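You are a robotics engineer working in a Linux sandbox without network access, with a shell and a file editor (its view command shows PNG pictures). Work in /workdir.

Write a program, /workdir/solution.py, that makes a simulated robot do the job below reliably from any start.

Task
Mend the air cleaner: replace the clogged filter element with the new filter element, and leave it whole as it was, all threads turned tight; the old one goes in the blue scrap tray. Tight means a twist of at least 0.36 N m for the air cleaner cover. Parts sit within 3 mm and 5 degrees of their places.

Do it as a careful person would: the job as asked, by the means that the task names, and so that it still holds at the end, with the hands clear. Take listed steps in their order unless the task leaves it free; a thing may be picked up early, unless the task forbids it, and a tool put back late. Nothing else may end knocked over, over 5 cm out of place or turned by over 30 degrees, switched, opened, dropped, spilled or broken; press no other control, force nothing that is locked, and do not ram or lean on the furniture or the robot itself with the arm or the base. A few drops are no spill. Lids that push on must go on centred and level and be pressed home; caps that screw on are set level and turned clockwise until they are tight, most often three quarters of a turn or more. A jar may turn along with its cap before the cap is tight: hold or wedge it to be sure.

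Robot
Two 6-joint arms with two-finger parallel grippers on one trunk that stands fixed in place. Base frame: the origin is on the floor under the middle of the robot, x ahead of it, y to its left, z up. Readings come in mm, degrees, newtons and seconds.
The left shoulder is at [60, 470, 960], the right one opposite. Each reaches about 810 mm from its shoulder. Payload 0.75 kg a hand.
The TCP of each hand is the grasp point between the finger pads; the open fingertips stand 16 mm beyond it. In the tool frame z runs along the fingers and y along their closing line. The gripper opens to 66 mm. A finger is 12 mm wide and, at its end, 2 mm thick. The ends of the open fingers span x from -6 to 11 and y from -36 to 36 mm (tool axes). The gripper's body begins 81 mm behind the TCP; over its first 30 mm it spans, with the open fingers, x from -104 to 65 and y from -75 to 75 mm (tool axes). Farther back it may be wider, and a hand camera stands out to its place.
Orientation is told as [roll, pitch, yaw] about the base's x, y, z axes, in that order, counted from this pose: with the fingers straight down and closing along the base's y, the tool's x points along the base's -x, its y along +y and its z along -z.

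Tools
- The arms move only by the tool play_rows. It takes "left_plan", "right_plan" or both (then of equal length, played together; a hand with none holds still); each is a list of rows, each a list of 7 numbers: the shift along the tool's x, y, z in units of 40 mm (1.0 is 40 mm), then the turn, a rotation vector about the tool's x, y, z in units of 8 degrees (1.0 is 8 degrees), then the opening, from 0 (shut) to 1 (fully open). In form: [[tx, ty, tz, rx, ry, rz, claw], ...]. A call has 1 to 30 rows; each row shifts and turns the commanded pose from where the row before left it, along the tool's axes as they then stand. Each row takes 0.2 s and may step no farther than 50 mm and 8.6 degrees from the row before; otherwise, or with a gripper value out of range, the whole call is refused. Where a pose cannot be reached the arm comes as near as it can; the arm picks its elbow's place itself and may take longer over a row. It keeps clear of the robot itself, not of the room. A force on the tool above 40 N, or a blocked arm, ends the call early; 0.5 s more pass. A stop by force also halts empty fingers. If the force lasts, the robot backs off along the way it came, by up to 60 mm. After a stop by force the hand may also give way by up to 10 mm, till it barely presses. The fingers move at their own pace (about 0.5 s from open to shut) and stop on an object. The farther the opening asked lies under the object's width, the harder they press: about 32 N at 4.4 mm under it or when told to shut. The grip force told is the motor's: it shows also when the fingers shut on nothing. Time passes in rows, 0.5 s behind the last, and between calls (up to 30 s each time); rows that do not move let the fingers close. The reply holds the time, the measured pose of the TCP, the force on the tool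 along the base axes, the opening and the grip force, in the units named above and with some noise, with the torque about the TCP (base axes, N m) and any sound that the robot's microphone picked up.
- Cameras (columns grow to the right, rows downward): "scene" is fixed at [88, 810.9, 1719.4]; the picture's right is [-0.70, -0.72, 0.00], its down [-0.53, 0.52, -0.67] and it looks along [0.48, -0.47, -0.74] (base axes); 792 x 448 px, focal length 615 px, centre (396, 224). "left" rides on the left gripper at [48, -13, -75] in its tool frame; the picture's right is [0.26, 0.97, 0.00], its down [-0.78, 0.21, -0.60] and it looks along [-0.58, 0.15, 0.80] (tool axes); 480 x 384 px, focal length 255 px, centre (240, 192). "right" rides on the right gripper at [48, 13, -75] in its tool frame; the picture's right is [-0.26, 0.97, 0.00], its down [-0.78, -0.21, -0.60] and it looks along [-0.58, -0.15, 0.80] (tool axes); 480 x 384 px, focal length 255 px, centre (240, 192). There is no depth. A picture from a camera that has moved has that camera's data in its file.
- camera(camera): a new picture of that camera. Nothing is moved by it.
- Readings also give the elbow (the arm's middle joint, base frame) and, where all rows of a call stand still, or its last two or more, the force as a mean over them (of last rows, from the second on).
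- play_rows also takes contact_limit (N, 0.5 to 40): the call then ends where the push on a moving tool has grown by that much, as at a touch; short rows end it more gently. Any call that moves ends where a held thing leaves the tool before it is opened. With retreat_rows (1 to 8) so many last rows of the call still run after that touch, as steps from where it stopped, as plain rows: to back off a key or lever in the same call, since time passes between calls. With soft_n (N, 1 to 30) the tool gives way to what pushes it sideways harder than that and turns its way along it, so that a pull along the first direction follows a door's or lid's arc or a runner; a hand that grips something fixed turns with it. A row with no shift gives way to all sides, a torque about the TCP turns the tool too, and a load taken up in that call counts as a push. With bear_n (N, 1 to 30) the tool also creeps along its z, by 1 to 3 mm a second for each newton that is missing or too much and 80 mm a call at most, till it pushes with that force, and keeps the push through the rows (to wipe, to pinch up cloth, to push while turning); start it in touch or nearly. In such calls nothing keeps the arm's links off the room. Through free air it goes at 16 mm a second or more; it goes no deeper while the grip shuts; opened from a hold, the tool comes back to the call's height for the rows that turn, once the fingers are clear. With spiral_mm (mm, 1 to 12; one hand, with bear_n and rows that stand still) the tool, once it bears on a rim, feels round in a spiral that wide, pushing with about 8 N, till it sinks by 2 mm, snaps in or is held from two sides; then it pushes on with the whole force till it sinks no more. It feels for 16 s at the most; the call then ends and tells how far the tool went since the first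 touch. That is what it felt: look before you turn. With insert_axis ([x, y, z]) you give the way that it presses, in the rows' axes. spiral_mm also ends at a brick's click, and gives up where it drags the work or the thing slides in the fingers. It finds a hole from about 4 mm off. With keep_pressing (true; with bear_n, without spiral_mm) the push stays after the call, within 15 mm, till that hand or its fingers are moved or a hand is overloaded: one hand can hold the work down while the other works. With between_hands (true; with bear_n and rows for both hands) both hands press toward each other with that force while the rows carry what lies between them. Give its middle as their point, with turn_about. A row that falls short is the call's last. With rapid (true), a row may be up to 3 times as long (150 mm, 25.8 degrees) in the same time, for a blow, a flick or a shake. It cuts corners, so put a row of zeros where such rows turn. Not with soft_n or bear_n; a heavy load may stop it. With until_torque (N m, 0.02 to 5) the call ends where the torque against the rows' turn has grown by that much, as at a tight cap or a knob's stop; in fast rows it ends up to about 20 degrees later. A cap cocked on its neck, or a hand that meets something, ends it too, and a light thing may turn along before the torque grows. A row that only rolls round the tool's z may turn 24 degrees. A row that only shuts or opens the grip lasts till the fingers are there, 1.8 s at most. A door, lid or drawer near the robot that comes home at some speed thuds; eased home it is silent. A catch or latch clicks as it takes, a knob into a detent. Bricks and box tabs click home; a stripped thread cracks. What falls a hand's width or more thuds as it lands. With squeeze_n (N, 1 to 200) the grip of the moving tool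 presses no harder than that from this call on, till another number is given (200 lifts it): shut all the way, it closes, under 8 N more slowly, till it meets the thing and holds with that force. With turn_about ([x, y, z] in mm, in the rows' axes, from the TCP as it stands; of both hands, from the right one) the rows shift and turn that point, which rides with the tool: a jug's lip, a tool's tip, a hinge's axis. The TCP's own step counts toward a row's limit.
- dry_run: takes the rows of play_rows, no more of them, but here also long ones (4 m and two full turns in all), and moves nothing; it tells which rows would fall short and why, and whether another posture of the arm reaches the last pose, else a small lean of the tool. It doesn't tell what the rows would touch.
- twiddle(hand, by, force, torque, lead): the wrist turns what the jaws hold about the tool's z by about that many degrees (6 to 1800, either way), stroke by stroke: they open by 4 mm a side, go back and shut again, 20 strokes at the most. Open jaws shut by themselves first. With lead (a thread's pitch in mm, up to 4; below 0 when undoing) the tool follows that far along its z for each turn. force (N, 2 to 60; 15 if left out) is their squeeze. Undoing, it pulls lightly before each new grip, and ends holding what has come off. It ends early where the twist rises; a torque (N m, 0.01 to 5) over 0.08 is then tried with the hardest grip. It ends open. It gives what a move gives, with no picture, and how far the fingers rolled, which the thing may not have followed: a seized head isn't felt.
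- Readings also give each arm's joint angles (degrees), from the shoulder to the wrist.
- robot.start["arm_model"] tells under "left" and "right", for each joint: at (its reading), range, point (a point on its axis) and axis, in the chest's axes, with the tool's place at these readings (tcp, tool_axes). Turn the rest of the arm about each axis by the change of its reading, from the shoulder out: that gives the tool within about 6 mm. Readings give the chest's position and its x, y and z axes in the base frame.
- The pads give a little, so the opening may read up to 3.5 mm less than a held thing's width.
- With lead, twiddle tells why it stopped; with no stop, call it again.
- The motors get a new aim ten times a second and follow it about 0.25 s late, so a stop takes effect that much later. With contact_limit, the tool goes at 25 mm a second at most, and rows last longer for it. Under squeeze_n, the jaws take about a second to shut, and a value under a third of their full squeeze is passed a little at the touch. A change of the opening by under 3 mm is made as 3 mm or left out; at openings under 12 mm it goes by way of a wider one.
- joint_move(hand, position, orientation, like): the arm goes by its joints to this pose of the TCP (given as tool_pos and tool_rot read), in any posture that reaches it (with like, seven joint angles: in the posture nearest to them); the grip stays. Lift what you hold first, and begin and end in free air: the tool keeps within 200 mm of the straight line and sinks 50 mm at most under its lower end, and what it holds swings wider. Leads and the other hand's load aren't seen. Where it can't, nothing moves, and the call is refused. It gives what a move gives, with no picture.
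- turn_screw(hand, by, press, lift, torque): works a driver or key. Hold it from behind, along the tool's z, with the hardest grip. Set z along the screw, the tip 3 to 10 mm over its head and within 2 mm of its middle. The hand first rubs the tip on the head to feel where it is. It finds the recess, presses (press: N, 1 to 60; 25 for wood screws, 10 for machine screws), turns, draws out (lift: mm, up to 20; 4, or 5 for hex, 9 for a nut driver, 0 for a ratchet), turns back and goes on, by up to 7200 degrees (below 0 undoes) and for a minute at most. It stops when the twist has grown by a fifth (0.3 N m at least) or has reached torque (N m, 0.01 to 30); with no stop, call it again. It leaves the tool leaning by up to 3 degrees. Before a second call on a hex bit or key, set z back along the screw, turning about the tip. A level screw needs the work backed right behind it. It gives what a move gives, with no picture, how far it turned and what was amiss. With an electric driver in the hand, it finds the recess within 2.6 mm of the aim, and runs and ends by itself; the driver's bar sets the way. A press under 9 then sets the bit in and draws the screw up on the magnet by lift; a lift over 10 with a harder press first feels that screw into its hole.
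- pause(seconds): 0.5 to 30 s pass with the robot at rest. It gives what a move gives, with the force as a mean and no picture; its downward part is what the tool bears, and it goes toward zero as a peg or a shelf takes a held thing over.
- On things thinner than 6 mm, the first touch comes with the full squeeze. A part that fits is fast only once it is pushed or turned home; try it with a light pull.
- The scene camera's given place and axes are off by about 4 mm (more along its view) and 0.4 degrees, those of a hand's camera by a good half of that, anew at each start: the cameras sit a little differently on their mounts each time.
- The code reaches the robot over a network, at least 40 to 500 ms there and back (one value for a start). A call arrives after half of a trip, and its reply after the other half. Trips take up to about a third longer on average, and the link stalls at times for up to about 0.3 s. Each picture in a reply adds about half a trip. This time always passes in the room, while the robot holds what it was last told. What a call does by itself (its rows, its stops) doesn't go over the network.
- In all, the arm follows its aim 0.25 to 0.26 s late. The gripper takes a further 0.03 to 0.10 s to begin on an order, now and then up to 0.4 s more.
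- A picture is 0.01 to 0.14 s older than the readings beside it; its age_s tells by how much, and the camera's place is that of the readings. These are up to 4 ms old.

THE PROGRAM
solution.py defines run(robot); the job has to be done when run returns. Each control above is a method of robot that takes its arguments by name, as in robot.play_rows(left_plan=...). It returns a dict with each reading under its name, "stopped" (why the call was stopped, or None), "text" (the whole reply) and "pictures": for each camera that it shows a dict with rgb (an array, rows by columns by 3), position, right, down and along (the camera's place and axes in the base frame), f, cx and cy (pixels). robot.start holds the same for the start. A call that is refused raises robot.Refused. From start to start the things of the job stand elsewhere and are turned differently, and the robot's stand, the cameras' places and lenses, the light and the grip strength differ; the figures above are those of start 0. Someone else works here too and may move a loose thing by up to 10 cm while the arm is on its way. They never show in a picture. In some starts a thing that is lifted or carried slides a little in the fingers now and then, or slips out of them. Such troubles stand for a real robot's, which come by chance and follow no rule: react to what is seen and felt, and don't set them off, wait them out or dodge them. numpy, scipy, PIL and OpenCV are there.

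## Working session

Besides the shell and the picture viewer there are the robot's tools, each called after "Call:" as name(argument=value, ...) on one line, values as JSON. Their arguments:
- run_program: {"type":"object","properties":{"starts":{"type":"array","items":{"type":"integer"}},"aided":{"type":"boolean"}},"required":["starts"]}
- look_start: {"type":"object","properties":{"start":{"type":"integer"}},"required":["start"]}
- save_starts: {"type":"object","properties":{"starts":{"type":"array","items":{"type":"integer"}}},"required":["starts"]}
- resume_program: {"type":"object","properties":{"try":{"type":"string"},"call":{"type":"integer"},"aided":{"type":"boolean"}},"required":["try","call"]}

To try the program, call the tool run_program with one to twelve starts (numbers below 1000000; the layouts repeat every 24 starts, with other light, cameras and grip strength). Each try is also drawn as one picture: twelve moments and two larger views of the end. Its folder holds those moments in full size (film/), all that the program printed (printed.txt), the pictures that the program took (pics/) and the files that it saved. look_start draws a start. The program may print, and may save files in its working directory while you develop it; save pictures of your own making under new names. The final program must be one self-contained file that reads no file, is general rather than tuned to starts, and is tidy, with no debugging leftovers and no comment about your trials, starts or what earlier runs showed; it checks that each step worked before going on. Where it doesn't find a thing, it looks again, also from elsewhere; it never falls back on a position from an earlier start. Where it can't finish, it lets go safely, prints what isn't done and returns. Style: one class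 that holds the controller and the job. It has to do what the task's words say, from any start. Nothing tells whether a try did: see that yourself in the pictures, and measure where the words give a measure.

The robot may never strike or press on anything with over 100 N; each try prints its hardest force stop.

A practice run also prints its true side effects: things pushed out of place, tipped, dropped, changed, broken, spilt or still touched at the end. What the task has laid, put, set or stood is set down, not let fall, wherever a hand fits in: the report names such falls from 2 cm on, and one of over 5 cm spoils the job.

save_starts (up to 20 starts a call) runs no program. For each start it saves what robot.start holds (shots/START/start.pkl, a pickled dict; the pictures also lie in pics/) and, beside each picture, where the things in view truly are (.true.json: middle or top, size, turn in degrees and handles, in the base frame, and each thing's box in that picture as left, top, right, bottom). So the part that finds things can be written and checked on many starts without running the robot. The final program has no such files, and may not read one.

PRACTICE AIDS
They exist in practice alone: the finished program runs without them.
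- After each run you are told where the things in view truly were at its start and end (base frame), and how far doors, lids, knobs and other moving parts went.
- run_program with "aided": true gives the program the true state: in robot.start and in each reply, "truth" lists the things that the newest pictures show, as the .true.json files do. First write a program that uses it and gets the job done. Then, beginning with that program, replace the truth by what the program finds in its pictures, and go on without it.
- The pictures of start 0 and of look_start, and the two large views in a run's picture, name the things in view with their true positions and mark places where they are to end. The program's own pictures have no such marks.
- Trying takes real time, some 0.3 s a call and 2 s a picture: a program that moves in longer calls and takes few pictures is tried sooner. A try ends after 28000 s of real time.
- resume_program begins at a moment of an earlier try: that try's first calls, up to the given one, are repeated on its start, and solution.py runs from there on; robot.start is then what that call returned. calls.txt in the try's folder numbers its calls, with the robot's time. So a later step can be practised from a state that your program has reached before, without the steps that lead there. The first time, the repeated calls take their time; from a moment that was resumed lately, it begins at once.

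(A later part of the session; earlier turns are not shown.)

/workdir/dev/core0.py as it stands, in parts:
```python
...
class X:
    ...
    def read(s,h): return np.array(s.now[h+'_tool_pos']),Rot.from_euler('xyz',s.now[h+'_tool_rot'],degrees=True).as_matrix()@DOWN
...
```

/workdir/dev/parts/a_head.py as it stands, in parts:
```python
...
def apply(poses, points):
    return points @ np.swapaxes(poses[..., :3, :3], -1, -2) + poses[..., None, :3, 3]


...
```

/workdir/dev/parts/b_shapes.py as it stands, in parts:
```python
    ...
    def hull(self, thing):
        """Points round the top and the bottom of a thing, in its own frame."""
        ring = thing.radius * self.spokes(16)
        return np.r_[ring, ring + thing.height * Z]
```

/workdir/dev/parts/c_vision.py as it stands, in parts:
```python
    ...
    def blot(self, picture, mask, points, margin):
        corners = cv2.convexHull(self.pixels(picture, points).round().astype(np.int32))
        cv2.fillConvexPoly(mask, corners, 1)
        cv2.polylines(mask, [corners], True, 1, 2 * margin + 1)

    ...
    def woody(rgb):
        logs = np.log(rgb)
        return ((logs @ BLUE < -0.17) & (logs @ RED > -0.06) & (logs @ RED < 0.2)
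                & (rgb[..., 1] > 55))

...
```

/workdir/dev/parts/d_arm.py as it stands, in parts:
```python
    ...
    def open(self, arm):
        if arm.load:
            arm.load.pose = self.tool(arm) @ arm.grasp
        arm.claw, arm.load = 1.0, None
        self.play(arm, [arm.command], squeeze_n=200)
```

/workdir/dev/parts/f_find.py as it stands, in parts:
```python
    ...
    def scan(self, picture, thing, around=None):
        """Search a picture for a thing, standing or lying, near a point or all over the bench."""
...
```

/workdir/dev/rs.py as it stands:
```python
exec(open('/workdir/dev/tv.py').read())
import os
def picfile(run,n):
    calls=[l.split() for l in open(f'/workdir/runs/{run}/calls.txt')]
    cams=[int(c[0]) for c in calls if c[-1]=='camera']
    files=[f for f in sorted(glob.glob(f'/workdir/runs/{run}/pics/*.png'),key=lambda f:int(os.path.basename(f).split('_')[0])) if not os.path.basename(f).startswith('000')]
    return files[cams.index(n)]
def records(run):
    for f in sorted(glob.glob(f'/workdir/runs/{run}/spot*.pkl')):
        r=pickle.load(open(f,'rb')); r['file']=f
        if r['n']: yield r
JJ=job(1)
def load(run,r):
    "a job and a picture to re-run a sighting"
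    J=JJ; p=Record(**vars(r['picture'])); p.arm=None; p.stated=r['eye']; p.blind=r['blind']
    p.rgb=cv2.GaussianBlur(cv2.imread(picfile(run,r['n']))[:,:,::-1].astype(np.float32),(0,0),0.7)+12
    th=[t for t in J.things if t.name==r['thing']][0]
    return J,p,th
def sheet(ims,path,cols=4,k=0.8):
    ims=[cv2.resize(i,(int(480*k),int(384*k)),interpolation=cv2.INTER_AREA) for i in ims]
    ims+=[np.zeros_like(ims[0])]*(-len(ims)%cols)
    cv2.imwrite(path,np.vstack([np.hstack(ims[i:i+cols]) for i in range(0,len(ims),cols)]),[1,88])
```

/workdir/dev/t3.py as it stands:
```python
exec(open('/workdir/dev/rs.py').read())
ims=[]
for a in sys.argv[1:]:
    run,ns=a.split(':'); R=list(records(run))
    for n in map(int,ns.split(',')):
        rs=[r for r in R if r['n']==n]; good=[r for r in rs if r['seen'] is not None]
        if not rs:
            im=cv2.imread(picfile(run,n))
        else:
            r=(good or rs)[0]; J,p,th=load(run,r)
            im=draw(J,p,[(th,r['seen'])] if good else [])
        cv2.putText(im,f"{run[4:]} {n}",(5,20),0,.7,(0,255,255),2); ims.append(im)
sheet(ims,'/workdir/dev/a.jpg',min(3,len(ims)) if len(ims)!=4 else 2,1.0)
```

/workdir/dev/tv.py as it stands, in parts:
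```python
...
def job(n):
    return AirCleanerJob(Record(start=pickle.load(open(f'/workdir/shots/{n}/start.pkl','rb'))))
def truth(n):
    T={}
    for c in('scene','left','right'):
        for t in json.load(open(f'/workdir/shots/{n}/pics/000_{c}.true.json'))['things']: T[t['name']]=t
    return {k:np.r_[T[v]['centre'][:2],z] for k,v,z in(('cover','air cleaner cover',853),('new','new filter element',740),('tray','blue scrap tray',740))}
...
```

```bash
cd /workdir/runs; grep -B9 -A4 "passed its limit" 016_start19/out.txt | cut -c1-200; echo; grep -n -B6 -A10 "^STEP" 016_start22/out.txt | cut -c1-200
```

```text
  93 r comes_free/unscrew/take_cover_off t158 [-0.5  0.3 93.8] err [ -0.5   0.3 -19.   -0.6   0.5   0.1] trim [0.7 0.2 3.8] j7 -87 F [-5.5, -5.8, -12.9] Tz -0.09 w 11.2 27.2
  94 r comes_free/unscrew/take_cover_off t159 [-0.5  0.2 93.8] err [ -0.5   0.2 -23.   -0.6   0.5   0.1] trim [1.  0.  3.8] j7 -87 F [1.0, 2.1, -12.9] Tz -0.06 w 11.2 27.1
LAG [ 1.7 -0.4 30.4  2.6 -2.4  0.2] rows 1 joints [48.2, 44.9, 0.0, 42.3, -0.2, 95.7, -90.6] ": 11.2\nright_finger_force: 26.8\nright_joint angles: [48.2, 44.9, 0.0, 42.3, -0.2, 95.7, -90.6]\nright_el
     [ 48.   37.2  31.2  -0.2  95.3 -90.9]
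  95 r comes_free/unscrew/take_cover_off t160 [-0.5  0.2 93.7] err [ -0.5   0.2 -27.1  -0.5   0.5   0.1] trim [ 1.4 -0.1  3.8] j7 -87 F [13.4, 17.3, -6.1] Tz -0.09 w 11.2 26.8
LAG [ 2.1 -0.5 34.3  2.9 -2.8  0.1] rows 1 joints [48.2, 44.9, 0.0, 42.3, -0.2, 95.7, -90.6] ": 11.2\nright_finger_force: 27.0\nright_joint angles: [48.2, 44.9, 0.0, 42.3, -0.2, 95.7, -90.6]\nright_el
  96 r comes_free/unscrew/take_cover_off t161 [-0.5  0.2 93.7] err [ -0.5   0.2 -31.1  -0.5   0.5   0.1] trim [ 1.7 -0.2  3.8] j7 -87 F [15.7, 20.2, -7.2] Tz -0.09 w 11.2 27.0
LAG [ 2.3 -0.6 38.4  3.2 -3.   0. ] rows 1 joints [48.1, 44.8, 0.0, 42.4, -0.2, 95.6, -90.6] ": 11.2\nright_finger_force: 27.0\nright_joint angles: [48.1, 44.8, 0.0, 42.4, -0.2, 95.6, -90.6]\nright_el
  97 r comes_free/unscrew/take_cover_off t162 [-0.4  0.2 93.5] err [ -0.4   0.2 -35.2  -0.5   0.5   0.1] trim [ 2.1 -0.3  3.8] j7 -87 F [24.6, 27.9, -2.3] Tz -0.05 w 11.2 27.0
  98 r comes_free/unscrew/take_cover_off t163 [-0.4  0.1 93.9] err [-0. -0. -0. -0. -0. -0.] trim [0. 0. 0.] j7 -87 F [-6.0, -5.1, 0.7] Tz -0.03 w 11.2 26.9 stopped in row 2 (right hand): the force on
STEP take_cover_off
  99 r open/let_go/recover/recover t165 [-0.5 -0.  93.4] err [-0.1 -0.1 -0.5  0.   0.  -0. ] trim [0. 0. 0.] j7 -87 F [6.5, 7.7, 3.6] Tz 0.0 w 66.0 0.0
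  100 r slide/let_go/recover/recover t166 [ -0.   -0.3 105.6] err [ 0.6 -0.  -2.  -0.4  0.2  0. ] trim [0.1 0.1 0. ] j7 -87 F [1.9, 2.3, 0.6] Tz 0.01 w 66.0 0.1
  101 r slide/let_go/recover/recover t168 [ -1.   -1.1 111.8] err [-0.1 -0.5 -9.6 -1.   0.9  0. ] trim [-0.4  0.1  1.4] j7 -87 F [0.6, 0.9, -4.4] Tz 0.02 w 66.0 0.0

111-  97 r comes_free/unscrew/take_cover_off t168 [-0.7 -1.9 98.2] err [-0.7 -1.9 -3.  -0.5  0.3 -0. ] trim [ 0.7 -0.8  4.4] j7 -92 F [-1.3, -2.1, -3.8] Tz 0.0 w 11.1 25.2
112-  98 r comes_free/unscrew/take_cover_off t168 [  0.1  -1.2 102. ] err [ 0.1 -1.2 -3.3 -0.3  0.1  0.1] trim [1.2 0.6 4.4] j7 -92 F [-4.6, -5.0, -5.4] Tz -0.03 w 11.1 26.0
113-  99 r lift/take_cover_off t170 [  0.5   0.3 114.2] err [ 0.5  0.3 -3.1  0.   0.1 -0. ] trim [1.1 1.4 6.7] j7 -92 F [-2.2, -4.5, -6.0] Tz 0.03 w 11.1 26.2
114-  100 r lift/take_cover_off t171 [  0.3  -0.3 124.9] err [ 0.3 -0.3 -4.3 -0.2  0.3 -0.1] trim [0.8 1.2 8.9] j7 -92 F [1.4, 2.9, -4.0] Tz 0.0 w 11.1 25.4
115-  101 r lift/take_cover_off t172 [  1.3   1.  145.4] err [ 1.3  1.   4.1  0.4 -0.2 -0.3] trim [ 0.6  1.4 11.9] j7 -92 F [-3.8, -4.8, -5.4] Tz 0.01 w 12.3 0.3
116-  102 r lift/take_cover_off t173 [  1.6   1.1 146.2] err [-0. -0. -0. -0. -0.  0.] trim [0. 0. 0.] j7 -92 F [6.5, 7.3, 3.7] Tz 0.01 w 0.0 19.4 stopped in row 1 (right hand): the held thing left th
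117:STEP take_cover_off
118-  103 r open/let_go/recover/recover t174 [  1.1  -0.1 146.1] err [-0.6 -1.2 -0.1 -0.3  0.1  0. ] trim [0. 0. 0.] j7 -92 F [-0.3, -0.5, 0.3] Tz 0.01 w 66.0 0.1
119-  104 r slide/let_go/recover/recover t176 [  1.2   0.1 161. ] err [-0.4 -0.9  1.   0.1 -0.2 -0.1] trim [0.4 0.9 0. ] j7 -92 F [-8.7, -10.7, -5.4] Tz -0.02 w 66.0 0.1
120-  105 r slide/let_go/recover/recover t177 [  1.5   0.9 175.9] err [-0.   0.   2.2  0.  -0.1  0. ] trim [0.7 1.5 0. ] j7 -92 F [-9.7, -13.6, -6.2] Tz -0.03 w 66.0 0.1
121-  106 r slide/let_go/recover/recover t179 [  1.    0.4 187.8] err [-0.5 -0.4  0.4  0.   0.1  0.1] trim [ 0.7  1.4 -1.6] j7 -92 F [-9.8, -12.8, -6.7] Tz -0.03 w 66.0 0.1
122-  107 r slide/let_go/recover/recover t180 [  2.1   2.1 202.4] err [ 0.6  1.4  1.2  0.1 -0.   0. ] trim [ 1.1  1.7 -1.6] j7 -92 F [-10.1, -13.3, -7.6] Tz 0.0 w 66.0 0.1
123-ANCHOR 108
124-  109 r travel/look_at/inspect/take_cover_of t184 [-34.9 -47.1 164.5] err [ -0.4   0.3 -13.1  -1.6   1.2   0.2] trim [0. 0. 0.] j7 -0 F [6.6, 9.8, 3.1] Tz 0.03 w 66.0 0.1
125-SEE 110 cover [-0.   1.1  3.5] top [-0.1  0.6 69.5] tilt [-0.1 -0.5] yaw 141 m 0.97 s 0.97 n 91 y 0.00 sd [0.4 0.3 0.8 0.4 0.9 0.7]
126-  111 r travel/unscrew/take_cover_off t188 [ -1.   -2.5 131.9] err [-1.  -2.5 -8.1 -0.9  0.7 -0.1] trim [0. 0. 0.] j7 92 F [-8.5, -11.8, -3.3] Tz -0.01 w 66.0 0.1
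127-SEE 112 cover [-0.   0.1  4. ] top [ 0.2 -0.3 70. ] tilt [ 0.2 -0.3] yaw -39 m 0.96 s 0.91 n 85 y 0.00 sd [0.4 0.4 0.6 0.5 0.4 0.4]
--
166-  148 r set_down/put_aside/take_cover_off t236 [ -38.9 -416.5  -25.7] err [-0.  -0.3 -0.4 -0.2 -0.   0.1] trim [-0.1  0.6  2.5] j7 -2 F [1.2, 0.1, 2.3] Tz 0.03 w 11.1 25.9
167-  149 r open/let_go/set_down/put_aside/take_ t237 [ -40.5 -415.5  -25.7] err [-1.6  0.8 -0.5  0.1  0.4  0.3] trim [-0.1  0.6  2.5] j7 -3 F [3.0, -0.9, 1.8] Tz -0.01 w 66.0 0.0
168-  150 r slide/let_go/set_down/put_aside t238 [ -45.8 -415.7  -18.2] err [-7.   0.6 -6.7  0.1  1.4  0.2] trim [ 1.  -0.   2.5] j7 -2 F [0.0, 0.0, -6.2] Tz 0.07 w 66.0 0.2
169-  151 r slide/let_go/set_down/put_aside t240 [ -39.9 -416.1    0.7] err [-1.1  0.4 -1.5  0.   0.7  0.3] trim [ 5.9 -0.5  7.2] j7 -2 F [-0.2, 0.1, -6.9] Tz -0.06 w 66.0 0.1
170-  152 r slide/let_go/set_down/put_aside t241 [ -38.4 -416.3   13.7] err [ 0.4  0.2 -2.3 -0.  -0.1 -0.1] trim [ 6.7 -0.7  7.2] j7 -2 F [-0.1, -0.3, -6.2] Tz -0.01 w 66.0 0.0
171-  153 r slide/let_go/set_down/put_aside t243 [ -38.7 -416.5   28.7] err [-0.1  0.1 -1.  -0.1  0.1 -0.3] trim [ 6.5 -0.9  8.8] j7 -2 F [0.2, 0.6, -6.3] Tz -0.03 w 66.0 0.1
172:STEP scrap_old_element
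173-  154 r travel/look_at/inspect/scrap_old_ele t245 [ -70.5 -475.1  248.8] err [-0.   0.9 -9.4  0.5  1.6  0.3] trim [0. 0. 0.] j7 -0 F [0.6, 0.1, -5.6] Tz -0.02 w 66.0 0.1
174-  155 l travel/look_at/inspect/scrap_old_ele t248 [-77.3 325.9 124.9] err [-1.2  0.8  5.7 -0.9 -0.4  0.3] trim [0. 0. 0.] j7 -0 F [2.0, -0.3, 3.3] Tz -0.01 w 66.0 0.2
175-SEE 156 scrap tray [  -1.4  251.4 -111.8] top [ -0.3 251.7 -81.8] tilt [2.1 0.5] yaw 74 m 1.00 s 1.00 n 36 y 0.00 sd [0.4 0.9 2.1 1.1 1.  0.6]
176-PLAN clogged element left cost 20.5 lean -38 from [ 0.  0. -2.] to [  -0.3  251.7 -109. ]
177-  157 l travel/approach/pick/scrap_old_eleme t254 [-34.6  42.2 113. ] err [ 0.   3.7  1.6 -0.1  0.3  0.7] trim [0. 0. 0.] j7 150 F [-3.2, 8.8, -0.6] Tz 0.05 w 66.0 0.1
178-SEE 158 clogged element [-0.3  0.4 -2.3] top [-0.   0.1 59.7] tilt [ 0.2 -0.2] yaw 0 m 0.99 s 0.99 n 112 y 0.14 sd [ 0.3  0.3  0.5  2.4  0.4 14.8]
179-  159 l slide/approach/pick/scrap_old_elemen t256 [-32.1  34.2 104.5] err [-2.2  1.   2.4  0.4  0.1 -0. ] trim [-0.  -2.6  0. ] j7 151 F [-5.5, 9.6, -0.3] Tz 0.02 w 66.0 0.1
180-  160 l slide/approach/pick/scrap_old_elemen t258 [-27.8  27.3  93. ] err [-2.7 -0.7  0.3 -0.  -0.1 -0.2] trim [ 1.5 -3.3 -1.7] j7 151 F [-5.3, 9.2, -0.2] Tz 0.05 w 66.0 0.1
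181-  161 l slide/approach/pick/scrap_old_elemen t259 [-21.1  22.4  84.3] err [-0.6 -0.4  1.  -0.1 -0.1 -0.2] trim [ 3.4 -2.8 -1.7] j7 151 F [-4.7, 9.4, 0.1] Tz 0.05 w 66.0 0.0
182-SEE 162 clogged element [-0.4  0.5 -2.2] top [-0.   0.1 59.8] tilt [ 0.3 -0.4] yaw 0 m 0.94 s 0.94 n 101 y 0.13 sd [ 0.4  0.3  0.3  2.4  0.4 14.8]
--
226-  203 l open/let_go/set_down/scrap_old_eleme t308 [ -2.1 253.7 -63.4] err [ 0.3 -0.6  8.1 -0.1  0.  -0.2] trim [1.8 0.3 4.7] j7 4 F [-4.4, 4.0, 1.7] Tz 0.01 w 66.0 0.0
227-  204 l slide/let_go/set_down/scrap_old_elem t309 [  3.  248.7 -57.6] err [ 0.4 -0.2  2.3 -0.3 -0.3 -0.1] trim [ 1.6  0.7 -1. ] j7 4 F [-8.8, 7.5, 2.0] Tz -0.01 w 66.0 0.1
228-  205 l slide/let_go/set_down/scrap_old_elem t311 [  7.9 243.9 -46.7] err [ 0.3  0.4  1.5 -0.2 -0.3  0.1] trim [ 1.3  0.8 -2.6] j7 4 F [-9.2, 8.0, 2.2] Tz 0.02 w 66.0 0.0
229-  206 l slide/let_go/set_down/scrap_old_elem t312 [ 13.  238.  -35.6] err [ 0.4 -0.1  1.  -0.1 -0.1  0.2] trim [ 1.1  0.5 -2.6] j7 4 F [-10.4, 9.2, 1.5] Tz 0.02 w 66.0 0.0
230-  207 l slide/let_go/set_down/scrap_old_elem t313 [ 17.9 233.6 -23.9] err [ 0.3  0.9  1.1 -0.1 -0.1  0.2] trim [ 0.8  0.6 -2.6] j7 4 F [-9.4, 9.2, 1.1] Tz -0.04 w 66.0 0.1
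231-SEE 208 clogged element [  -1.7  251.7 -110.7] top [ -0.6 252.4 -48.7] tilt [1.  0.6] yaw 132 m 0.98 s 0.98 n 90 y 0.09 sd [ 1.   1.1  0.5  2.4  1.8 14.7]
232:STEP fit_new_element
233-PLAN new element right cost 19.4 lean -30 from [  59.2 -289.5 -115.5] to [ 0.  0. -2.]
234-  209 l travel/approach/pick/fit_new_element t318 [-75.3 603.3 254.7] err [-4.8 -0.7 -3.5 -1.3  0.6 -0. ] trim [0. 0. 0.] j7 1 F [-4.9, -2.1, -4.7] Tz 0.02 w 66.0 0.1
235-  210 r travel/approach/pick/fit_new_element t325 [  13.4 -284.    -1. ] err [-4.3 -4.1 -5.1 -0.5  0.7  0. ] trim [0. 0. 0.] j7 -90 F [-5.8, -2.2, 2.1] Tz -0.14 w 66.0 0.1
236-SEE 211 new element [  63.4 -287.9 -116.3] top [  57.6 -288.8  -54.6] tilt [-5.4 -0.8] yaw -0 m 0.90 s 0.90 n 88 y 0.50 sd [ 1.   1.   0.6  1.6  3.2 13.9]
237-PLAN new element right cost 19.8 lean -38 from [  57.6 -288.8 -116.6] to [ 0.  0. -2.]
238-  212 r travel/approach/pick/fit_new_element t327 [  11.9 -262.    -7.9] err [-3.9 -3.7 -4.8 -0.6  0.7 -0.3] trim [0. 0. 0.] j7 -57 F [-4.7, -4.7, 2.9] Tz 0.0 w 66.0 0.0
239-SEE 213 new element [  57.3 -288.6 -115.9] top [  58.8 -288.7  -53.9] tilt [ 1.4 -0.1] yaw -0 m 0.99 s 0.99 n 113 y 0.54 sd [ 0.3  0.3  0.4  2.4  0.4 14.7]
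240-  214 r slide/approach/pick/fit_new_element t329 [  20.4 -262.4  -12.8] err [-1.5 -0.  -0.6 -0.4  0.3 -0.1] trim [2.7 2.6 3.3] j7 -56 F [-4.3, -4.0, 3.1] Tz -0.15 w 66.0 0.0
241-  215 r slide/approach/pick/fit_new_element t330 [  27.7 -266.3  -22.4] err [-0.4  0.2 -1.2 -0.4  0.4  0.1] trim [3.8 2.6 3.3] j7 -55 F [-5.2, -3.4, 2.7] Tz -0.19 w 66.0 0.1
242-  216 r slide/approach/pick/fit_new_element t331 [  34.7 -269.8  -30.8] err [ 0.5  1.  -0.6  0.4  0.2  0.1] trim [4.1 2.5 3.3] j7 -54 F [-4.6, -2.8, 3.0] Tz -0.18 w 66.0 0.0
--
267-SEE 236 new element none
268-SEE 236 new element none
269-SEE 236 new element none
270-SEE 236 new element none
271-SEE 236 new element none
272-HOLD False [ 0. -0. 46.] change [0. 0. 0. 0. 0. 0.]
273:STEP fit_new_element
274-  237 r lift/recover/recover t356 [ -0.2   0.4 140. ] err [-0.2  0.4 -7.2 -0.7  0.4  0.3] trim [3.5 2.1 7.3] j7 -168 F [-3.8, -4.4, -3.5] Tz -0.01 w 56.1 15.0
275-  238 r lift/recover/recover t357 [  1.1   0.4 146. ] err [ 1.1  0.4 -8.3 -1.   0.7 -0.2] trim [ 3.6  1.9 12.3] j7 -168 F [-1.1, -0.7, -5.2] Tz 0.01 w 56.1 14.8
276-  239 r lift/recover/recover t358 [  1.6   0.8 156.3] err [ 1.6  0.8 -5.1 -0.6  0.3 -0.3] trim [ 2.9  1.6 18.1] j7 -168 F [1.5, 2.6, -4.8] Tz -0.01 w 56.1 15.1
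277-  240 r lift/recover/recover t360 [  1.2   1.1 166.8] err [ 1.2  1.1 -1.8 -0.2 -0.1  0.1] trim [ 1.8  1.  21.7] j7 -169 F [0.3, 1.6, -6.4] Tz 0.02 w 56.1 15.3
278-  241 r lift/recover/recover t360 [  0.2  -0.4 173.5] err [ 0.2 -0.4 -2.3 -0.2 -0.   0. ] trim [ 0.9  0.2 21.7] j7 -169 F [0.6, 1.2, -5.6] Tz 0.0 w 56.1 15.1
279-  242 r lift/recover/recover t362 [ -0.4   0.4 181.9] err [-0.4  0.4 -0.9  0.3  0.1  0.1] trim [ 0.7  0.5 23.2] j7 -169 F [0.6, 0.7, -6.9] Tz 0.03 w 56.1 15.1
280-  243 r lift/recover/recover t363 [  0.1   0.5 189.8] err [ 0.1  0.5 -0.2  0.3  0.1 -0.1] trim [ 1.1  0.3 23.2] j7 -169 F [1.0, 1.7, -5.7] Tz -0.02 w 56.1 14.7
281-  244 r travel/carry/put_aside/recover t367 [ -22.7 -233.7   -5.9] err [-0.7  2.3 -0.9 -0.   0.2  0.2] trim [0. 0. 0.] j7 -44 F [1.4, 1.0, 1.8] Tz 0.03 w 56.1 15.4
282-SEE 245 new element [ -23.6 -234.   -52. ] top [ -22.6 -233.8   10. ] tilt [0.9 0.1] yaw -60 m 0.99 s 0.76 n 70 y 0.51 sd [ 1.   1.   0.3  2.8  1.1 14.8]
283-HOLD True [-0.1  0.2 46.1] change [-0.2  0.8 -0.1 -0.5 -0.3 -0.4]
--
353-  309 r open/let_go/set_down/fit_new_element t441 [-2.  -1.1 44.4] err [-0.3 -0.5 -0.2 -0.   0.1 -0.1] trim [ 0.  -0.7  4.2] j7 30 F [0.0, 0.0, 2.5] Tz 0.0 w 66.0 0.0
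354-  310 r slide/let_go/set_down/fit_new_elemen t442 [-3.7 -4.1 49.5] err [-1.7 -3.4 -8.8 -1.1  0.8 -0.3] trim [ 0.3 -0.3  4.2] j7 30 F [-5.1, -6.8, -2.1] Tz -0.01 w 66.0 0.0
355-  311 r slide/let_go/set_down/fit_new_elemen t444 [-2.8 -3.7 59.2] err [ -0.6  -2.8 -12.8  -1.5   0.9  -0.4] trim [ 1.4  2.  10.4] j7 30 F [0.5, 0.1, -5.6] Tz -0.06 w 66.0 0.1
356-  312 r slide/let_go/set_down/fit_new_elemen t446 [-0.9 -0.7 81. ] err [ 1.5  0.2 -4.8 -0.5  0.3 -0.2] trim [ 1.9  4.  19.3] j7 30 F [0.2, 0.7, -5.8] Tz 0.0 w 66.0 0.1
357-  313 r slide/let_go/set_down/fit_new_elemen t447 [-0.8 -0.8 98.4] err [ 1.8  0.3 -1.1 -0.2  0.1 -0.1] trim [ 0.8  3.9 22.7] j7 30 F [1.2, 0.9, -6.2] Tz -0.01 w 66.0 0.1
358-SEE 314 new element [ 0.4  0.5 -1.9] top [ 0.7  0.3 60.1] tilt [ 0.3 -0.2] yaw 24 m 0.99 s 0.99 n 110 y 0.54 sd [ 0.3  0.2  0.3  0.2  9.2 11.8]
359:STEP put_cover_on
360-  315 r travel/approach/pick/put_cover_on t452 [ -39.8 -415.3   58.1] err [-0.7  0.7 -1.   0.1  0.2  0.1] trim [0. 0. 0.] j7 -2 F [1.0, -0.2, 3.9] Tz 0.04 w 66.0 0.1
361-SEE 316 cover [ -39.5 -416.2 -117.8] top [ -39.1 -416.7  -51.8] tilt [ 0.4 -0.4] yaw -1 m 0.96 s 0.96 n 87 y 0.00 sd [0.5 0.6 0.8 0.7 0.6 0.5]
362-  317 r slide/approach/pick/put_cover_on t453 [ -39.1 -415.2   46.2] err [ 0.   1.  -1.1  0.  -0.   0. ] trim [ 0.5 -0.5  0. ] j7 -2 F [0.4, 0.6, 4.0] Tz -0.03 w 66.0 0.0
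363-  318 r slide/approach/pick/put_cover_on t454 [ -39.4 -416.7   34.7] err [-0.3 -0.3 -0.8 -0.   0.1 -0. ] trim [ 0.5 -1.2  0. ] j7 -2 F [2.1, 0.9, 4.3] Tz 0.01 w 66.0 0.1
364-  319 r slide/approach/pick/put_cover_on t455 [ -39.2 -416.6   22.7] err [-0.1  0.1 -1.  -0.1 -0.1  0.2] trim [ 0.7 -1.   0. ] j7 -2 F [0.7, 0.5, 4.7] Tz 0.01 w 66.0 0.0
365-SEE 320 cover [ -39.6 -416.6 -117.6] top [ -39.3 -416.8  -51.6] tilt [ 0.3 -0.2] yaw -0 m 0.95 s 0.95 n 86 y 0.00 sd [0.4 0.4 0.6 0.6 0.5 0.4]
366-  321 r slide/approach/pick/put_cover_on t457 [ -38.8 -416.7   15.1] err [ 0.4  0.  -0.3 -0.   0.   0. ] trim [ 0.8 -1.1  0. ] j7 -2 F [1.6, -0.4, 4.2] Tz 0.03 w 66.0 0.0
367-  322 r slide/approach/pick/put_cover_on t458 [ -39.4 -416.9    6.6] err [-0.2 -0.2 -0.5 -0.1  0.1 -0. ] trim [ 0.5 -1.1  0. ] j7 -2 F [1.8, -0.3, 4.0] Tz 0.06 w 66.0 0.0
368-  323 r slide/approach/pick/put_cover_on t459 [ -38.7 -416.6   -2.2] err [ 0.5  0.2 -1.   0.   0.1 -0. ] trim [ 0.7 -1.   0. ] j7 -2 F [1.4, -0.9, 4.7] Tz 0.02 w 66.0 0.1
369-  324 r slide/approach/pick/put_cover_on t460 [ -39.2 -416.1  -10.4] err [ 0.   0.6 -0.9  0.1  0.1 -0.1] trim [ 0.3 -1.1  0. ] j7 -2 F [1.6, -0.4, 3.2] Tz 0.1 w 66.0 0.1
--
468-SEE 420 cover [-0.4  1.4 -0.2] top [ 0.2 -0.2 65.8] tilt [ 0.5 -1.4] yaw 141 m 0.93 s 0.77 n 74 y 0.00 sd [0.3 0.3 0.4 0.3 0.3 0.4]
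469-  421 r open/let_go/put_cover_on t638 [-1.   0.2 91.4] err [-0.7  0.1  0.  -0.2  0.2  1.3] trim [0. 0. 0.] j7 -71 F [-2.4, -3.5, -1.4] Tz 0.01 w 65.4 0.1
470-  422 r slide/let_go/put_cover_on t639 [-1.2 -0.2 99.2] err [-0.8 -0.3 -5.9 -0.4  0.3  0.8] trim [ 0.5 -0.1  0. ] j7 -70 F [-5.0, -5.7, -3.9] Tz -0.01 w 65.4 0.1
471-  423 r slide/let_go/put_cover_on t641 [ -1.5  -0.8 112.7] err [-1.1 -0.9 -6.2 -0.8  0.7  0.5] trim [1.1 0.1 4.1] j7 -70 F [-1.7, -1.3, -5.6] Tz 0.0 w 65.4 0.0
472-  424 r slide/let_go/put_cover_on t642 [  0.4   0.6 131.4] err [ 0.8  0.5 -1.2 -0.3  0.1 -0.3] trim [1.9 0.8 8.4] j7 -69 F [-1.4, -3.0, -4.6] Tz 0.02 w 65.4 0.0
473-  425 r slide/let_go/put_cover_on t644 [ -0.2  -0.1 142.3] err [ 0.3 -0.1 -4.  -0.3  0.1 -0.4] trim [1.3 0.4 8.4] j7 -69 F [0.2, 1.0, -4.6] Tz -0.03 w 65.4 0.1
474:STEP scrap_old_element
475-ANCHOR 426
476-  427 r travel/look_at/inspect/scrap_old_ele t650 [ -69.3 -477.1  255.4] err [ 1.2 -1.1 -2.7  0.2  0.8  0.3] trim [0. 0. 0.] j7 -0 F [7.9, -2.1, 4.8] Tz -0.03 w 65.4 0.1
477-  428 l travel/look_at/inspect/scrap_old_ele t652 [-77.7 324.3 124.8] err [-0.1  0.   4.4 -0.7 -0.2  0.3] trim [0. 0. 0.] j7 0 F [0.4, -0.4, 4.7] Tz 0.0 w 66.0 0.0
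478-SEE 429 scrap tray [  -1.7  251.7 -111.6] top [ -0.8 251.9 -81.6] tilt [1.8 0.5] yaw 74 m 0.94 s 0.94 n 34 y 0.00 sd [0.4 0.9 2.1 1.2 1.  0.6]
479-  430 l travel/look_at/inspect/scrap_old_ele t654 [-41.7 289.9  49.2] err [-4.1  2.8  1.2 -0.2  0.3  0.3] trim [0. 0. 0.] j7 -0 F [-4.6, 5.2, 0.5] Tz 0.02 w 66.0 0.0
480-SEE 431 clogged element [   0.9  250.5 -112. ] top [  0.1 251.  -50. ] tilt [-0.7  0.4] yaw 132 m 0.98 s 0.98 n 115 y 0.07 sd [ 0.3  0.3  0.8  1.1 11.5  9.6]
481:STEP clear_hands
482-  432 l clear_hands t658 [-73.5 604.2 250.5] err [-3.   0.2 -7.7 -1.3  0.9  0. ] trim [0. 0. 0.] j7 1 F [1.1, 0.1, -4.4] Tz 0.04 w 66.0 0.0
```

```bash
cd /workdir/runs; cat > ../dev/sum.sh <<'E'
#!/bin/sh
for r in "$@"; do echo "== $r"; grep -E "^(PLAN|STEP|TRAY moved True|LAG|TOUCH|HOLD)" $r/out.txt | sed -E 's/ from \[.*//; s/^LAG (\[[^]]*\]).*/LAG \1/; s/ +/ /g; s/ element//; s/HOLD True/H/; s/change/d/' | tr '\n' ';' | cut -c1-1500; echo; done
E
chmod +x ../dev/sum.sh; ../dev/sum.sh 016_*
```

```text
== 016_start10
H [-0.7 -0.2 96.9] d [ 1.3 -0. 5.4 0.1 1.1 -0.2];H [-0.6 -0.2 96.9] d [-0.1 -0.1 -0. 0.1 -0.1 -0.1];TOUCH -0.0;PLAN clogged left cost 18.8 lean 15;H [ 1.4 -0. 43.6] d [-2.2 -0.3 -2. 0.4 -3.9 -0.1];H [ 1.4 -0.1 43.6] d [ 0.1 0.1 -0. -0.1 0. 0. ];TOUCH -1.1;PLAN new right cost 9.9 lean 8;H [ 1.5 -0.1 43.6] d [ 0.7 -0.3 -2.4 0.5 -0.7 -0.1];H [ 1.5 -0.1 43.6] d [-0. -0.1 -0. 0.1 -0. -0. ];TOUCH -2.0;H [ 0.3 -0.2 92.7] d [-0. -0.3 1.2 0.3 -0.2 0.4];H [ 0.2 -0.4 92.7] d [-0. -0.4 0. 0.4 0. -0.5];TOUCH -0.4;

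== 016_start16
H [ 1. 0.3 90.5] d [ 0.6 0.1 -1. -0.3 -0.2 0.3];H [ 1. 0.5 90.4] d [ 0. 0.1 -0.1 -0.2 0. 0.2];TOUCH -3.1;PLAN clogged left cost 21.1 lean 15;H [ 0.9 -0.3 46.3] d [-2.6 -0.1 0.9 0.5 -4.6 -0.1];H [ 0.9 -0.3 46.4] d [-0.1 0.1 0.1 -0.1 -0. 0. ];TOUCH -2.2;PLAN new right cost 20.7 lean -38;PLAN new right cost 17.1 lean 30;H [ 0.5 0.1 45.6] d [-0.1 -0.6 -0.5 0.5 -0.4 -0.3];H [ 0.6 0.3 45.6] d [ 0.1 -0.1 -0.1 -0. 0.1 0. ];TOUCH 0.4;H [ 0.7 -0.3 89.2] d [-2.2 -1.7 -2.3 1.3 -1.9 -0.3];H [ 0.5 0.2 89.5] d [ 0.4 0.9 0.3 -1. 0.4 1. ];TOUCH 0.3;

== 016_start17
H [-0.1 0.3 92.5] d [-0.3 0.4 1. -0.4 -0.1 0.2];H [-0.1 0.3 92.4] d [ 0. 0. -0.1 -0. 0. 0.2];TOUCH -4.4;PLAN clogged left cost 21.2 lean -38;H [ 1. -0. 44.5] d [ 2.8 0.7 0.2 -0.6 4.2 -0.6];H [ 1. -0. 44.3] d [-0. 0.1 -0.2 -0.1 -0.2 -0.1];TOUCH -1.8;PLAN new right cost 17.5 lean -45;H [ 0.5 -0.1 45.2] d [ 0.9 -0.3 -0.3 0.2 1.2 0.3];H [ 0.5 -0. 45.1] d [ 0.1 0.3 -0. -0.2 0.1 -0.2];TOUCH -1.8;H [ 0.6 0.5 91.2] d [-0.4 0.4 -0.3 -0.6 -0.6 0.7];H [ 0.7 0.3 90.9] d [-0.4 -0.3 -0.3 0.4 -0.3 -1. ];TOUCH -0.3;

== 016_start19
LAG [ 1.7 -0.4 30.4 2.6 -2.4 0.2];LAG [ 2.1 -0.5 34.3 2.9 -2.8 0.1];LAG [ 2.3 -0.6 38.4 3.2 -3. 0. ];STEP take_cover_off;H [ 0.4 0.2 89.8] d [-0.4 -0.3 -1.7 0.1 -0.6 -0.4];H [ 0.4 0.4 89.8] d [ 0. 0.3 -0.1 -0.3 0. 0.6];TOUCH -0.8;STEP scrap_old_element;PLAN clogged right cost 20.5 lean 38;H [ 4.3 0.6 43.9] d [-2. -1.1 -0.9 0.5 -7. -0.4];H [ 4.3 0.6 43.9] d [ 0. 0.1 -0. -0. 0.1 0. ];TOUCH -1.8;LAG [ 5. 7.8 32.4 2.7 -1.5 -0.3];LAG [ 3.5 6.2 33.1 2.6 -1.6 -0.3];LAG [ 3.1 6.9 32.1 2.5 -1.6 -0.2];LAG [ 2.3 6.3 31.1 2.7 -1.6 -0.1];STEP fit_new_element;PLAN new right cost 9.1 lean 0;H [-0.9 0.2 42.4] d [-1.4 -0.2 -3.6 0.1 -0.8 -0. ];H [-1.8 0.2 42.5] d [-1. -0. 0.1 0. -0. 0. ];TOUCH -0.7;STEP put_cover_on;H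 [ 0.9 0.3 91.3] d [-1.1 -0.4 -0.2 0.1 -1.3 0.4];H [ 0.9 0.2 91.4] d [-0. -0.2 0.1 0.2 -0. -0.2];TOUCH -1.0;STEP scrap_old_element;STEP clear_hands;

== 016_start2
H [-0.1 0.4 92. ] d [-1.1 0.1 0.5 -0.3 -0.7 0. ];H [-0.1 0.5 92. ] d [ 0.1 -0.1 -0. 0. 0. 0.1];TOUCH -1.8;PLAN clogged right cost 21.6 lean 30;H [ 2.8 0.3 46.4] d [-0.7 -0.5 1. 0.2 -4.8 -0.1];H [ 2.8 0.3 46.4] d [ 0.1 -0. -0.1 0. 0.1 -0. ];TOUCH -0.3;PLAN new left cost 31.4 lean -45;H [-0.2 0.2 47.9] d [ 0. -0.3 2.6 0.4 2. 0.4];H [-0.1 0.2 47.7] d [-0.1 -0.2 -0.3 0.1 -0.2 0.1];TOUCH -1.1;H [ 0.6 0.7 90.7] d [-1.7 0.1 -0.8 -0.5 -1.5 1.3];H [ 0.5 0.6 91.1] d [ 0.5 -0.2 0.4 0.2 0.4 -0.4];TOUCH -0.4;

== 016_start22
STEP take_cover_off;H [ 0.2 -0.3 91.7] d [-0.5 -0.2 0.2 0.4 -0.4 -0.8];H [ 0.1 -0.3 91.7] d [ 0.1 0. 0. -0.1 0.1 0.1];TOUCH -4.4;STEP scrap_old_element;PLAN clogged left cost 20.5 lean -38;H [ 3.4 -0.2 47.5] d [-0.9 -0.5 1.4 0.3 4.2 0.2];H [ 3.3 -0.2 47.5] d [ 0.7 0.7 0.6 -0.7 1. -0.5];TOUCH -1.3;STEP fit_new_element;PLAN new right cost 19.4 lean -30;PLAN new right cost 19.8 lean -38;HOLD False [ 0. -0. 46.] d [0. 0. 0. 0. 0. 0.];STEP fit_new_element;H [-0.1 0.2 46.1] d [-0.2 0.8 -0.1 -0.5 -0.3 -0.4];H [-0. 0.2 46.1] d [-0.1 -0.5 -0.1 0.4 -0.1 0.3];TOUCH -2.0;PLAN new right cost 8.8 lean 0;H [-1.8 0.2 47.4] d [-1. -0.2 1.5 0. 1. 0. ];H [-1.8 0.2 47.5] d [-0. -0. 0.1 0. 0. -0. ];TOUCH -0.6;STEP put_cover_on;H [ 0.3 0.2 90.8] d [-1.2 0.2 -0.7 -0.2 -0.9 1. ];H [ 0.1 -0.1 91.4] d [ 0.5 -0.6 0.6 0.5 0.5 -0.7];TOUCH -0.6;STEP scrap_old_element;STEP clear_hands;

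== 016_start3
H [ 0.9 0.3 91.5] d [-0.3 0.1 -0. -0.3 -0.8 0.3];H [ 0.9 0.3 91.5] d [-0.1 0. -0. -0.1 -0.1 -0. ];TOUCH -4.6;PLAN clogged left cost 19.0 lean 8;H [ 0.9 0. 44.5] d [-0.2 -0. -1.5 -0. -1.2 0. ];H [ 0.8 0.1 44.6] d [-0.1 -0.1 0.1 0.1 -0. -0. ];TOUCH -2.6;PLAN new left cost 14.3 lean 22;H [ 1.4 -0. 46.1] d [ 0.7 0. -0.2 -0. -0.9 0. ];H [ 1.5 -0. 46.1] d [ 0. 0. -0.1 -0. -0. 0. ];TOUCH 0.2;H [-0.5 0.5 89.4] d [-2.2 0.6 -2.1 -0.7 -1.1 0.7];H [-0.4 0.4 89.5] d [-0.2 -0.1 0. 0.1 -0.2 -0.2];TOUCH -0.5;

== 016_start6
H [ 1. 0. 91.8] d [ 0.6 0.1 0.3 -0.1 -0.2 0.5];H [ 1. 0. 91.9] d [ 0.1 -0.1 0. 0.1 0.1 -0.3];TOUCH -2.3;PLAN clogged left cost 23.4 lean -15;H [ 0.4 -0.3 49.1] d [-2.4 0. 2.6 -0.4 -1.5 -0.1];H [ 0.3 -0.3 49.2] d [ 0.1 -0.8 0.1 0.8 0.1 0.2];TOUCH -0.5;PLAN new left cost 15.2 lean -30;H [ 1. -0. 46.1] d [ 0.4 -0. 0.3 -0. 1.9 0. ];H [ 1. 0. 46.1] d [ 0.1 0.8 0. -0.9 0.1 -0.4];TOUCH 0.7;H [ 0.2 -0.2 90.7] d [-1.6 -0.2 -0.8 0.2 -1.1 -0.2];H [-0.1 -0.1 90.9] d [ 0.5 0.2 0.3 -0.2 0.5 0.4];TOUCH -0.7;
```

```bash
cd /workdir; python dev/t3.py 016_start22:236,245,211; cd runs; for r in 016_* 015_*; do echo $r $(grep -E "comes_free|lift/take" $r/out.txt | sed -E 's/.* (comes_free|lift).*t[0-9]+ \[[^]]* ([-0-9.]+) *\] err.*F \[([^]]*)\].*/\1 \2 \3/' | tr -d ',' | awk '{ if ($1=="lift") {if(!l)printf "L"; l=1} else {l=0; printf "(%.0f %.0f/%.0f)", $2, $5, sqrt($3*$3+$4*$4+$5*$5)} }'); done
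```

```text
016_start10 (94 -7/17)(94 -11/20)(94 -15/22)(94 7/15)(94 2/9)(94 -12/17)(94 -7/8)(94 -15/17)(94 9/14)(103 -4/15)L
016_start16 (99 -12/23)(99 -16/26)(99 6/17)(95 -15/21)(95 -1/1)(101 -6/8)(106 -6/9)L
016_start17 (97 -9/16)(97 -12/15)(97 -17/21)(97 10/12)(98 -4/9)(101 -4/10)(109 -4/14)L
016_start19 (94 -10/18)(94 -10/13)(94 -3/11)(94 -13/15)(94 -13/13)(94 -6/23)(94 -7/27)(94 -2/37)(94 1/8)(101 -4/7)L
016_start2 (97 -3/3)(97 -14/15)(97 -19/20)(97 8/8)(96 -3/3)(99 -6/7)(102 -5/6)(106 -5/6)L
016_start22 (96 -12/15)(96 -16/18)(96 6/13)(98 -4/5)(102 -5/9)L(102 -5/9)(104 -2/5)L
016_start3 (99 2/23)(99 -6/6)(106 -1/11)L
016_start6 (97 -12/14)(97 -13/13)(97 -20/21)(97 7/9)(98 -5/5)(101 -5/6)(106 -3/7)L
015_start12 (97 -12/17)(97 -14/18)(96 5/11)(97 -5/9)(102 -5/10)L
015_start19 (98 0/11)(100 -4/6)(108 -4/10)L
015_start2 (94 -10/11)(94 -16/17)(94 0/1)(94 -4/7)(96 -6/6)(98 -5/5)(101 -7/7)L
015_start22 (94 -12/18)(94 -15/19)(94 6/7)(96 -5/5)(96 -16/20)(96 5/11)(100 -6/7)(104 -4/8)L
```

View /workdir/dev/a.jpg

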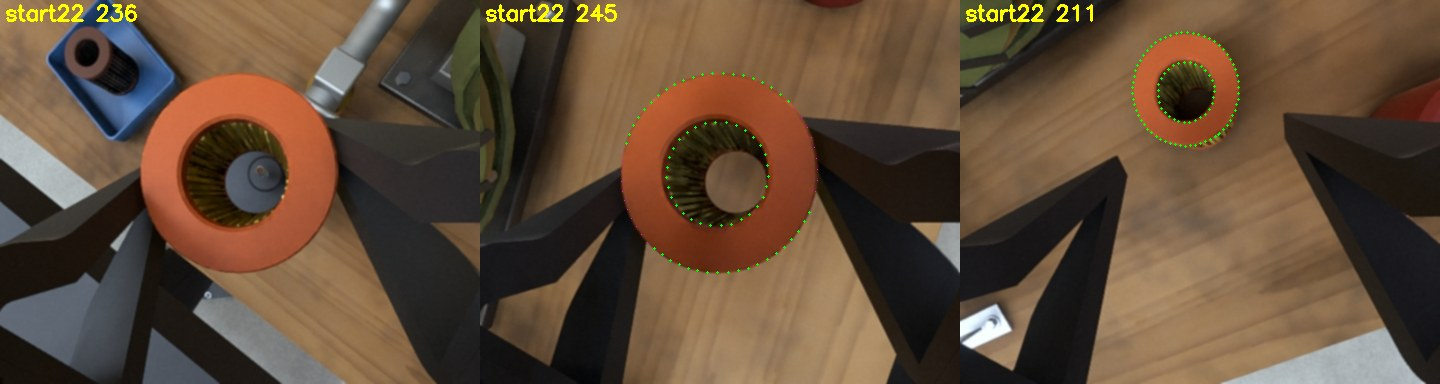

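```bash
cd /workdir; cat > dev/t5.py <<'E'
exec(open('/workdir/dev/rs.py').read())
rows={'clogged element':[], 'new element':[]}
def feat(J,p,th,seen):
    mask=np.zeros_like(p.blind); J.blot(p,mask,apply(seen,J.hull(th)),0)
    L=np.log(p.rgb[mask>p.blind]); W=np.log(p.rgb[J.woody(p.rgb)]); w=np.median(W,0) if len(W)>200 else np.full(3,np.nan)
    q=lambda v,k:np.percentile(v,k)
    return [q(L[:,1]-L[:,2],50),q(L[:,1]-L[:,2],75),q(L[:,0]-L[:,2],50),q(L[:,0]-L[:,2],75),q(L[:,0]-L[:,2],90),q(L[:,0]-L[:,2],75)/(w[0]-w[2]),q(L[:,0],75)-w[0],q(L[:,0],90)-w[0]]
for run in sorted(os.listdir('/workdir/runs')):
    if run<'012' or run[:3] in('013','014'): continue
    for r in records(run):
        if r['thing'] in rows and (r['seen'] is not None):
            try: J,p,th=load(run,r)
            except Exception: continue
            rows[r['thing']].append(feat(J,p,th,r['seen']))
for n in range(40):
    J=job(n); T=truth(n); J.seat=T['cover']
    for p in J.pictures:
        f=J.scan(p,J.new,T['new'])
        if f: rows.setdefault('start '+('scene' if p.arm is None else 'hand'),[]).append(feat(J,p,J.new,f.seen))
np.set_printoptions(precision=2)
print('GB50 GB75 RB50 RB75 RB90 RB75/w R75-w R90-w')
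for k,v in rows.items():
    print(k,len(v)); print(np.nanpercentile(np.array(v),[0,5,50,95,100],axis=0))
E
python dev/t5.py
```

```text
GB50 GB75 RB50 RB75 RB90 RB75/w R75-w R90-w
clogged element 106
[[ 0.07  0.1   0.17  0.38  0.4   0.6  -1.11 -0.75]
 [ 0.08  0.13  0.28  0.44  0.51  0.71 -1.01 -0.7 ]
 [ 0.15  0.2   0.45  0.55  0.64  0.85 -0.44 -0.37]
 [ 0.22  0.31  0.59  0.78  0.83  0.95 -0.2  -0.17]
 [ 0.27  0.34  0.72  0.85  0.89  1.04 -0.15 -0.12]]
new element 89
[[ 0.45  0.51  0.99  1.08  1.18  1.47 -0.37 -0.06]
 [ 0.47  0.54  1.06  1.15  1.21  1.64  0.08  0.19]
 [ 0.56  0.65  1.17  1.26  1.32  1.82  0.3   0.36]
 [ 0.75  0.85  1.34  1.44  1.54  2.17  0.41  0.45]
 [ 0.84  0.97  1.42  1.6   1.68  2.28  0.47  0.51]]
start scene 35
[[ 0.46  0.57  0.84  1.02  1.13  1.46 -0.55 -0.24]
 [ 0.47  0.61  0.87  1.07  1.16  1.51 -0.2  -0.09]
 [ 0.62  0.74  1.01  1.17  1.27  1.68  0.05  0.16]
 [ 0.73  0.83  1.15  1.34  1.43  1.91  0.35  0.39]
 [ 0.76  0.87  1.22  1.36  1.47  1.93  0.47  0.52]]
start hand 42
[[0.44 0.54 0.86 0.92 0.98 1.25 0.   0.05]
 [0.46 0.61 0.9  0.96 1.01 1.45 0.07 0.14]
 [0.59 0.71 1.08 1.2  1.26 1.75 0.24 0.26]
 [0.73 0.82 1.2  1.38 1.43 1.99 0.34 0.35]
 [0.78 0.88 1.27 1.48 1.55 2.05 0.37 0.38]]
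```

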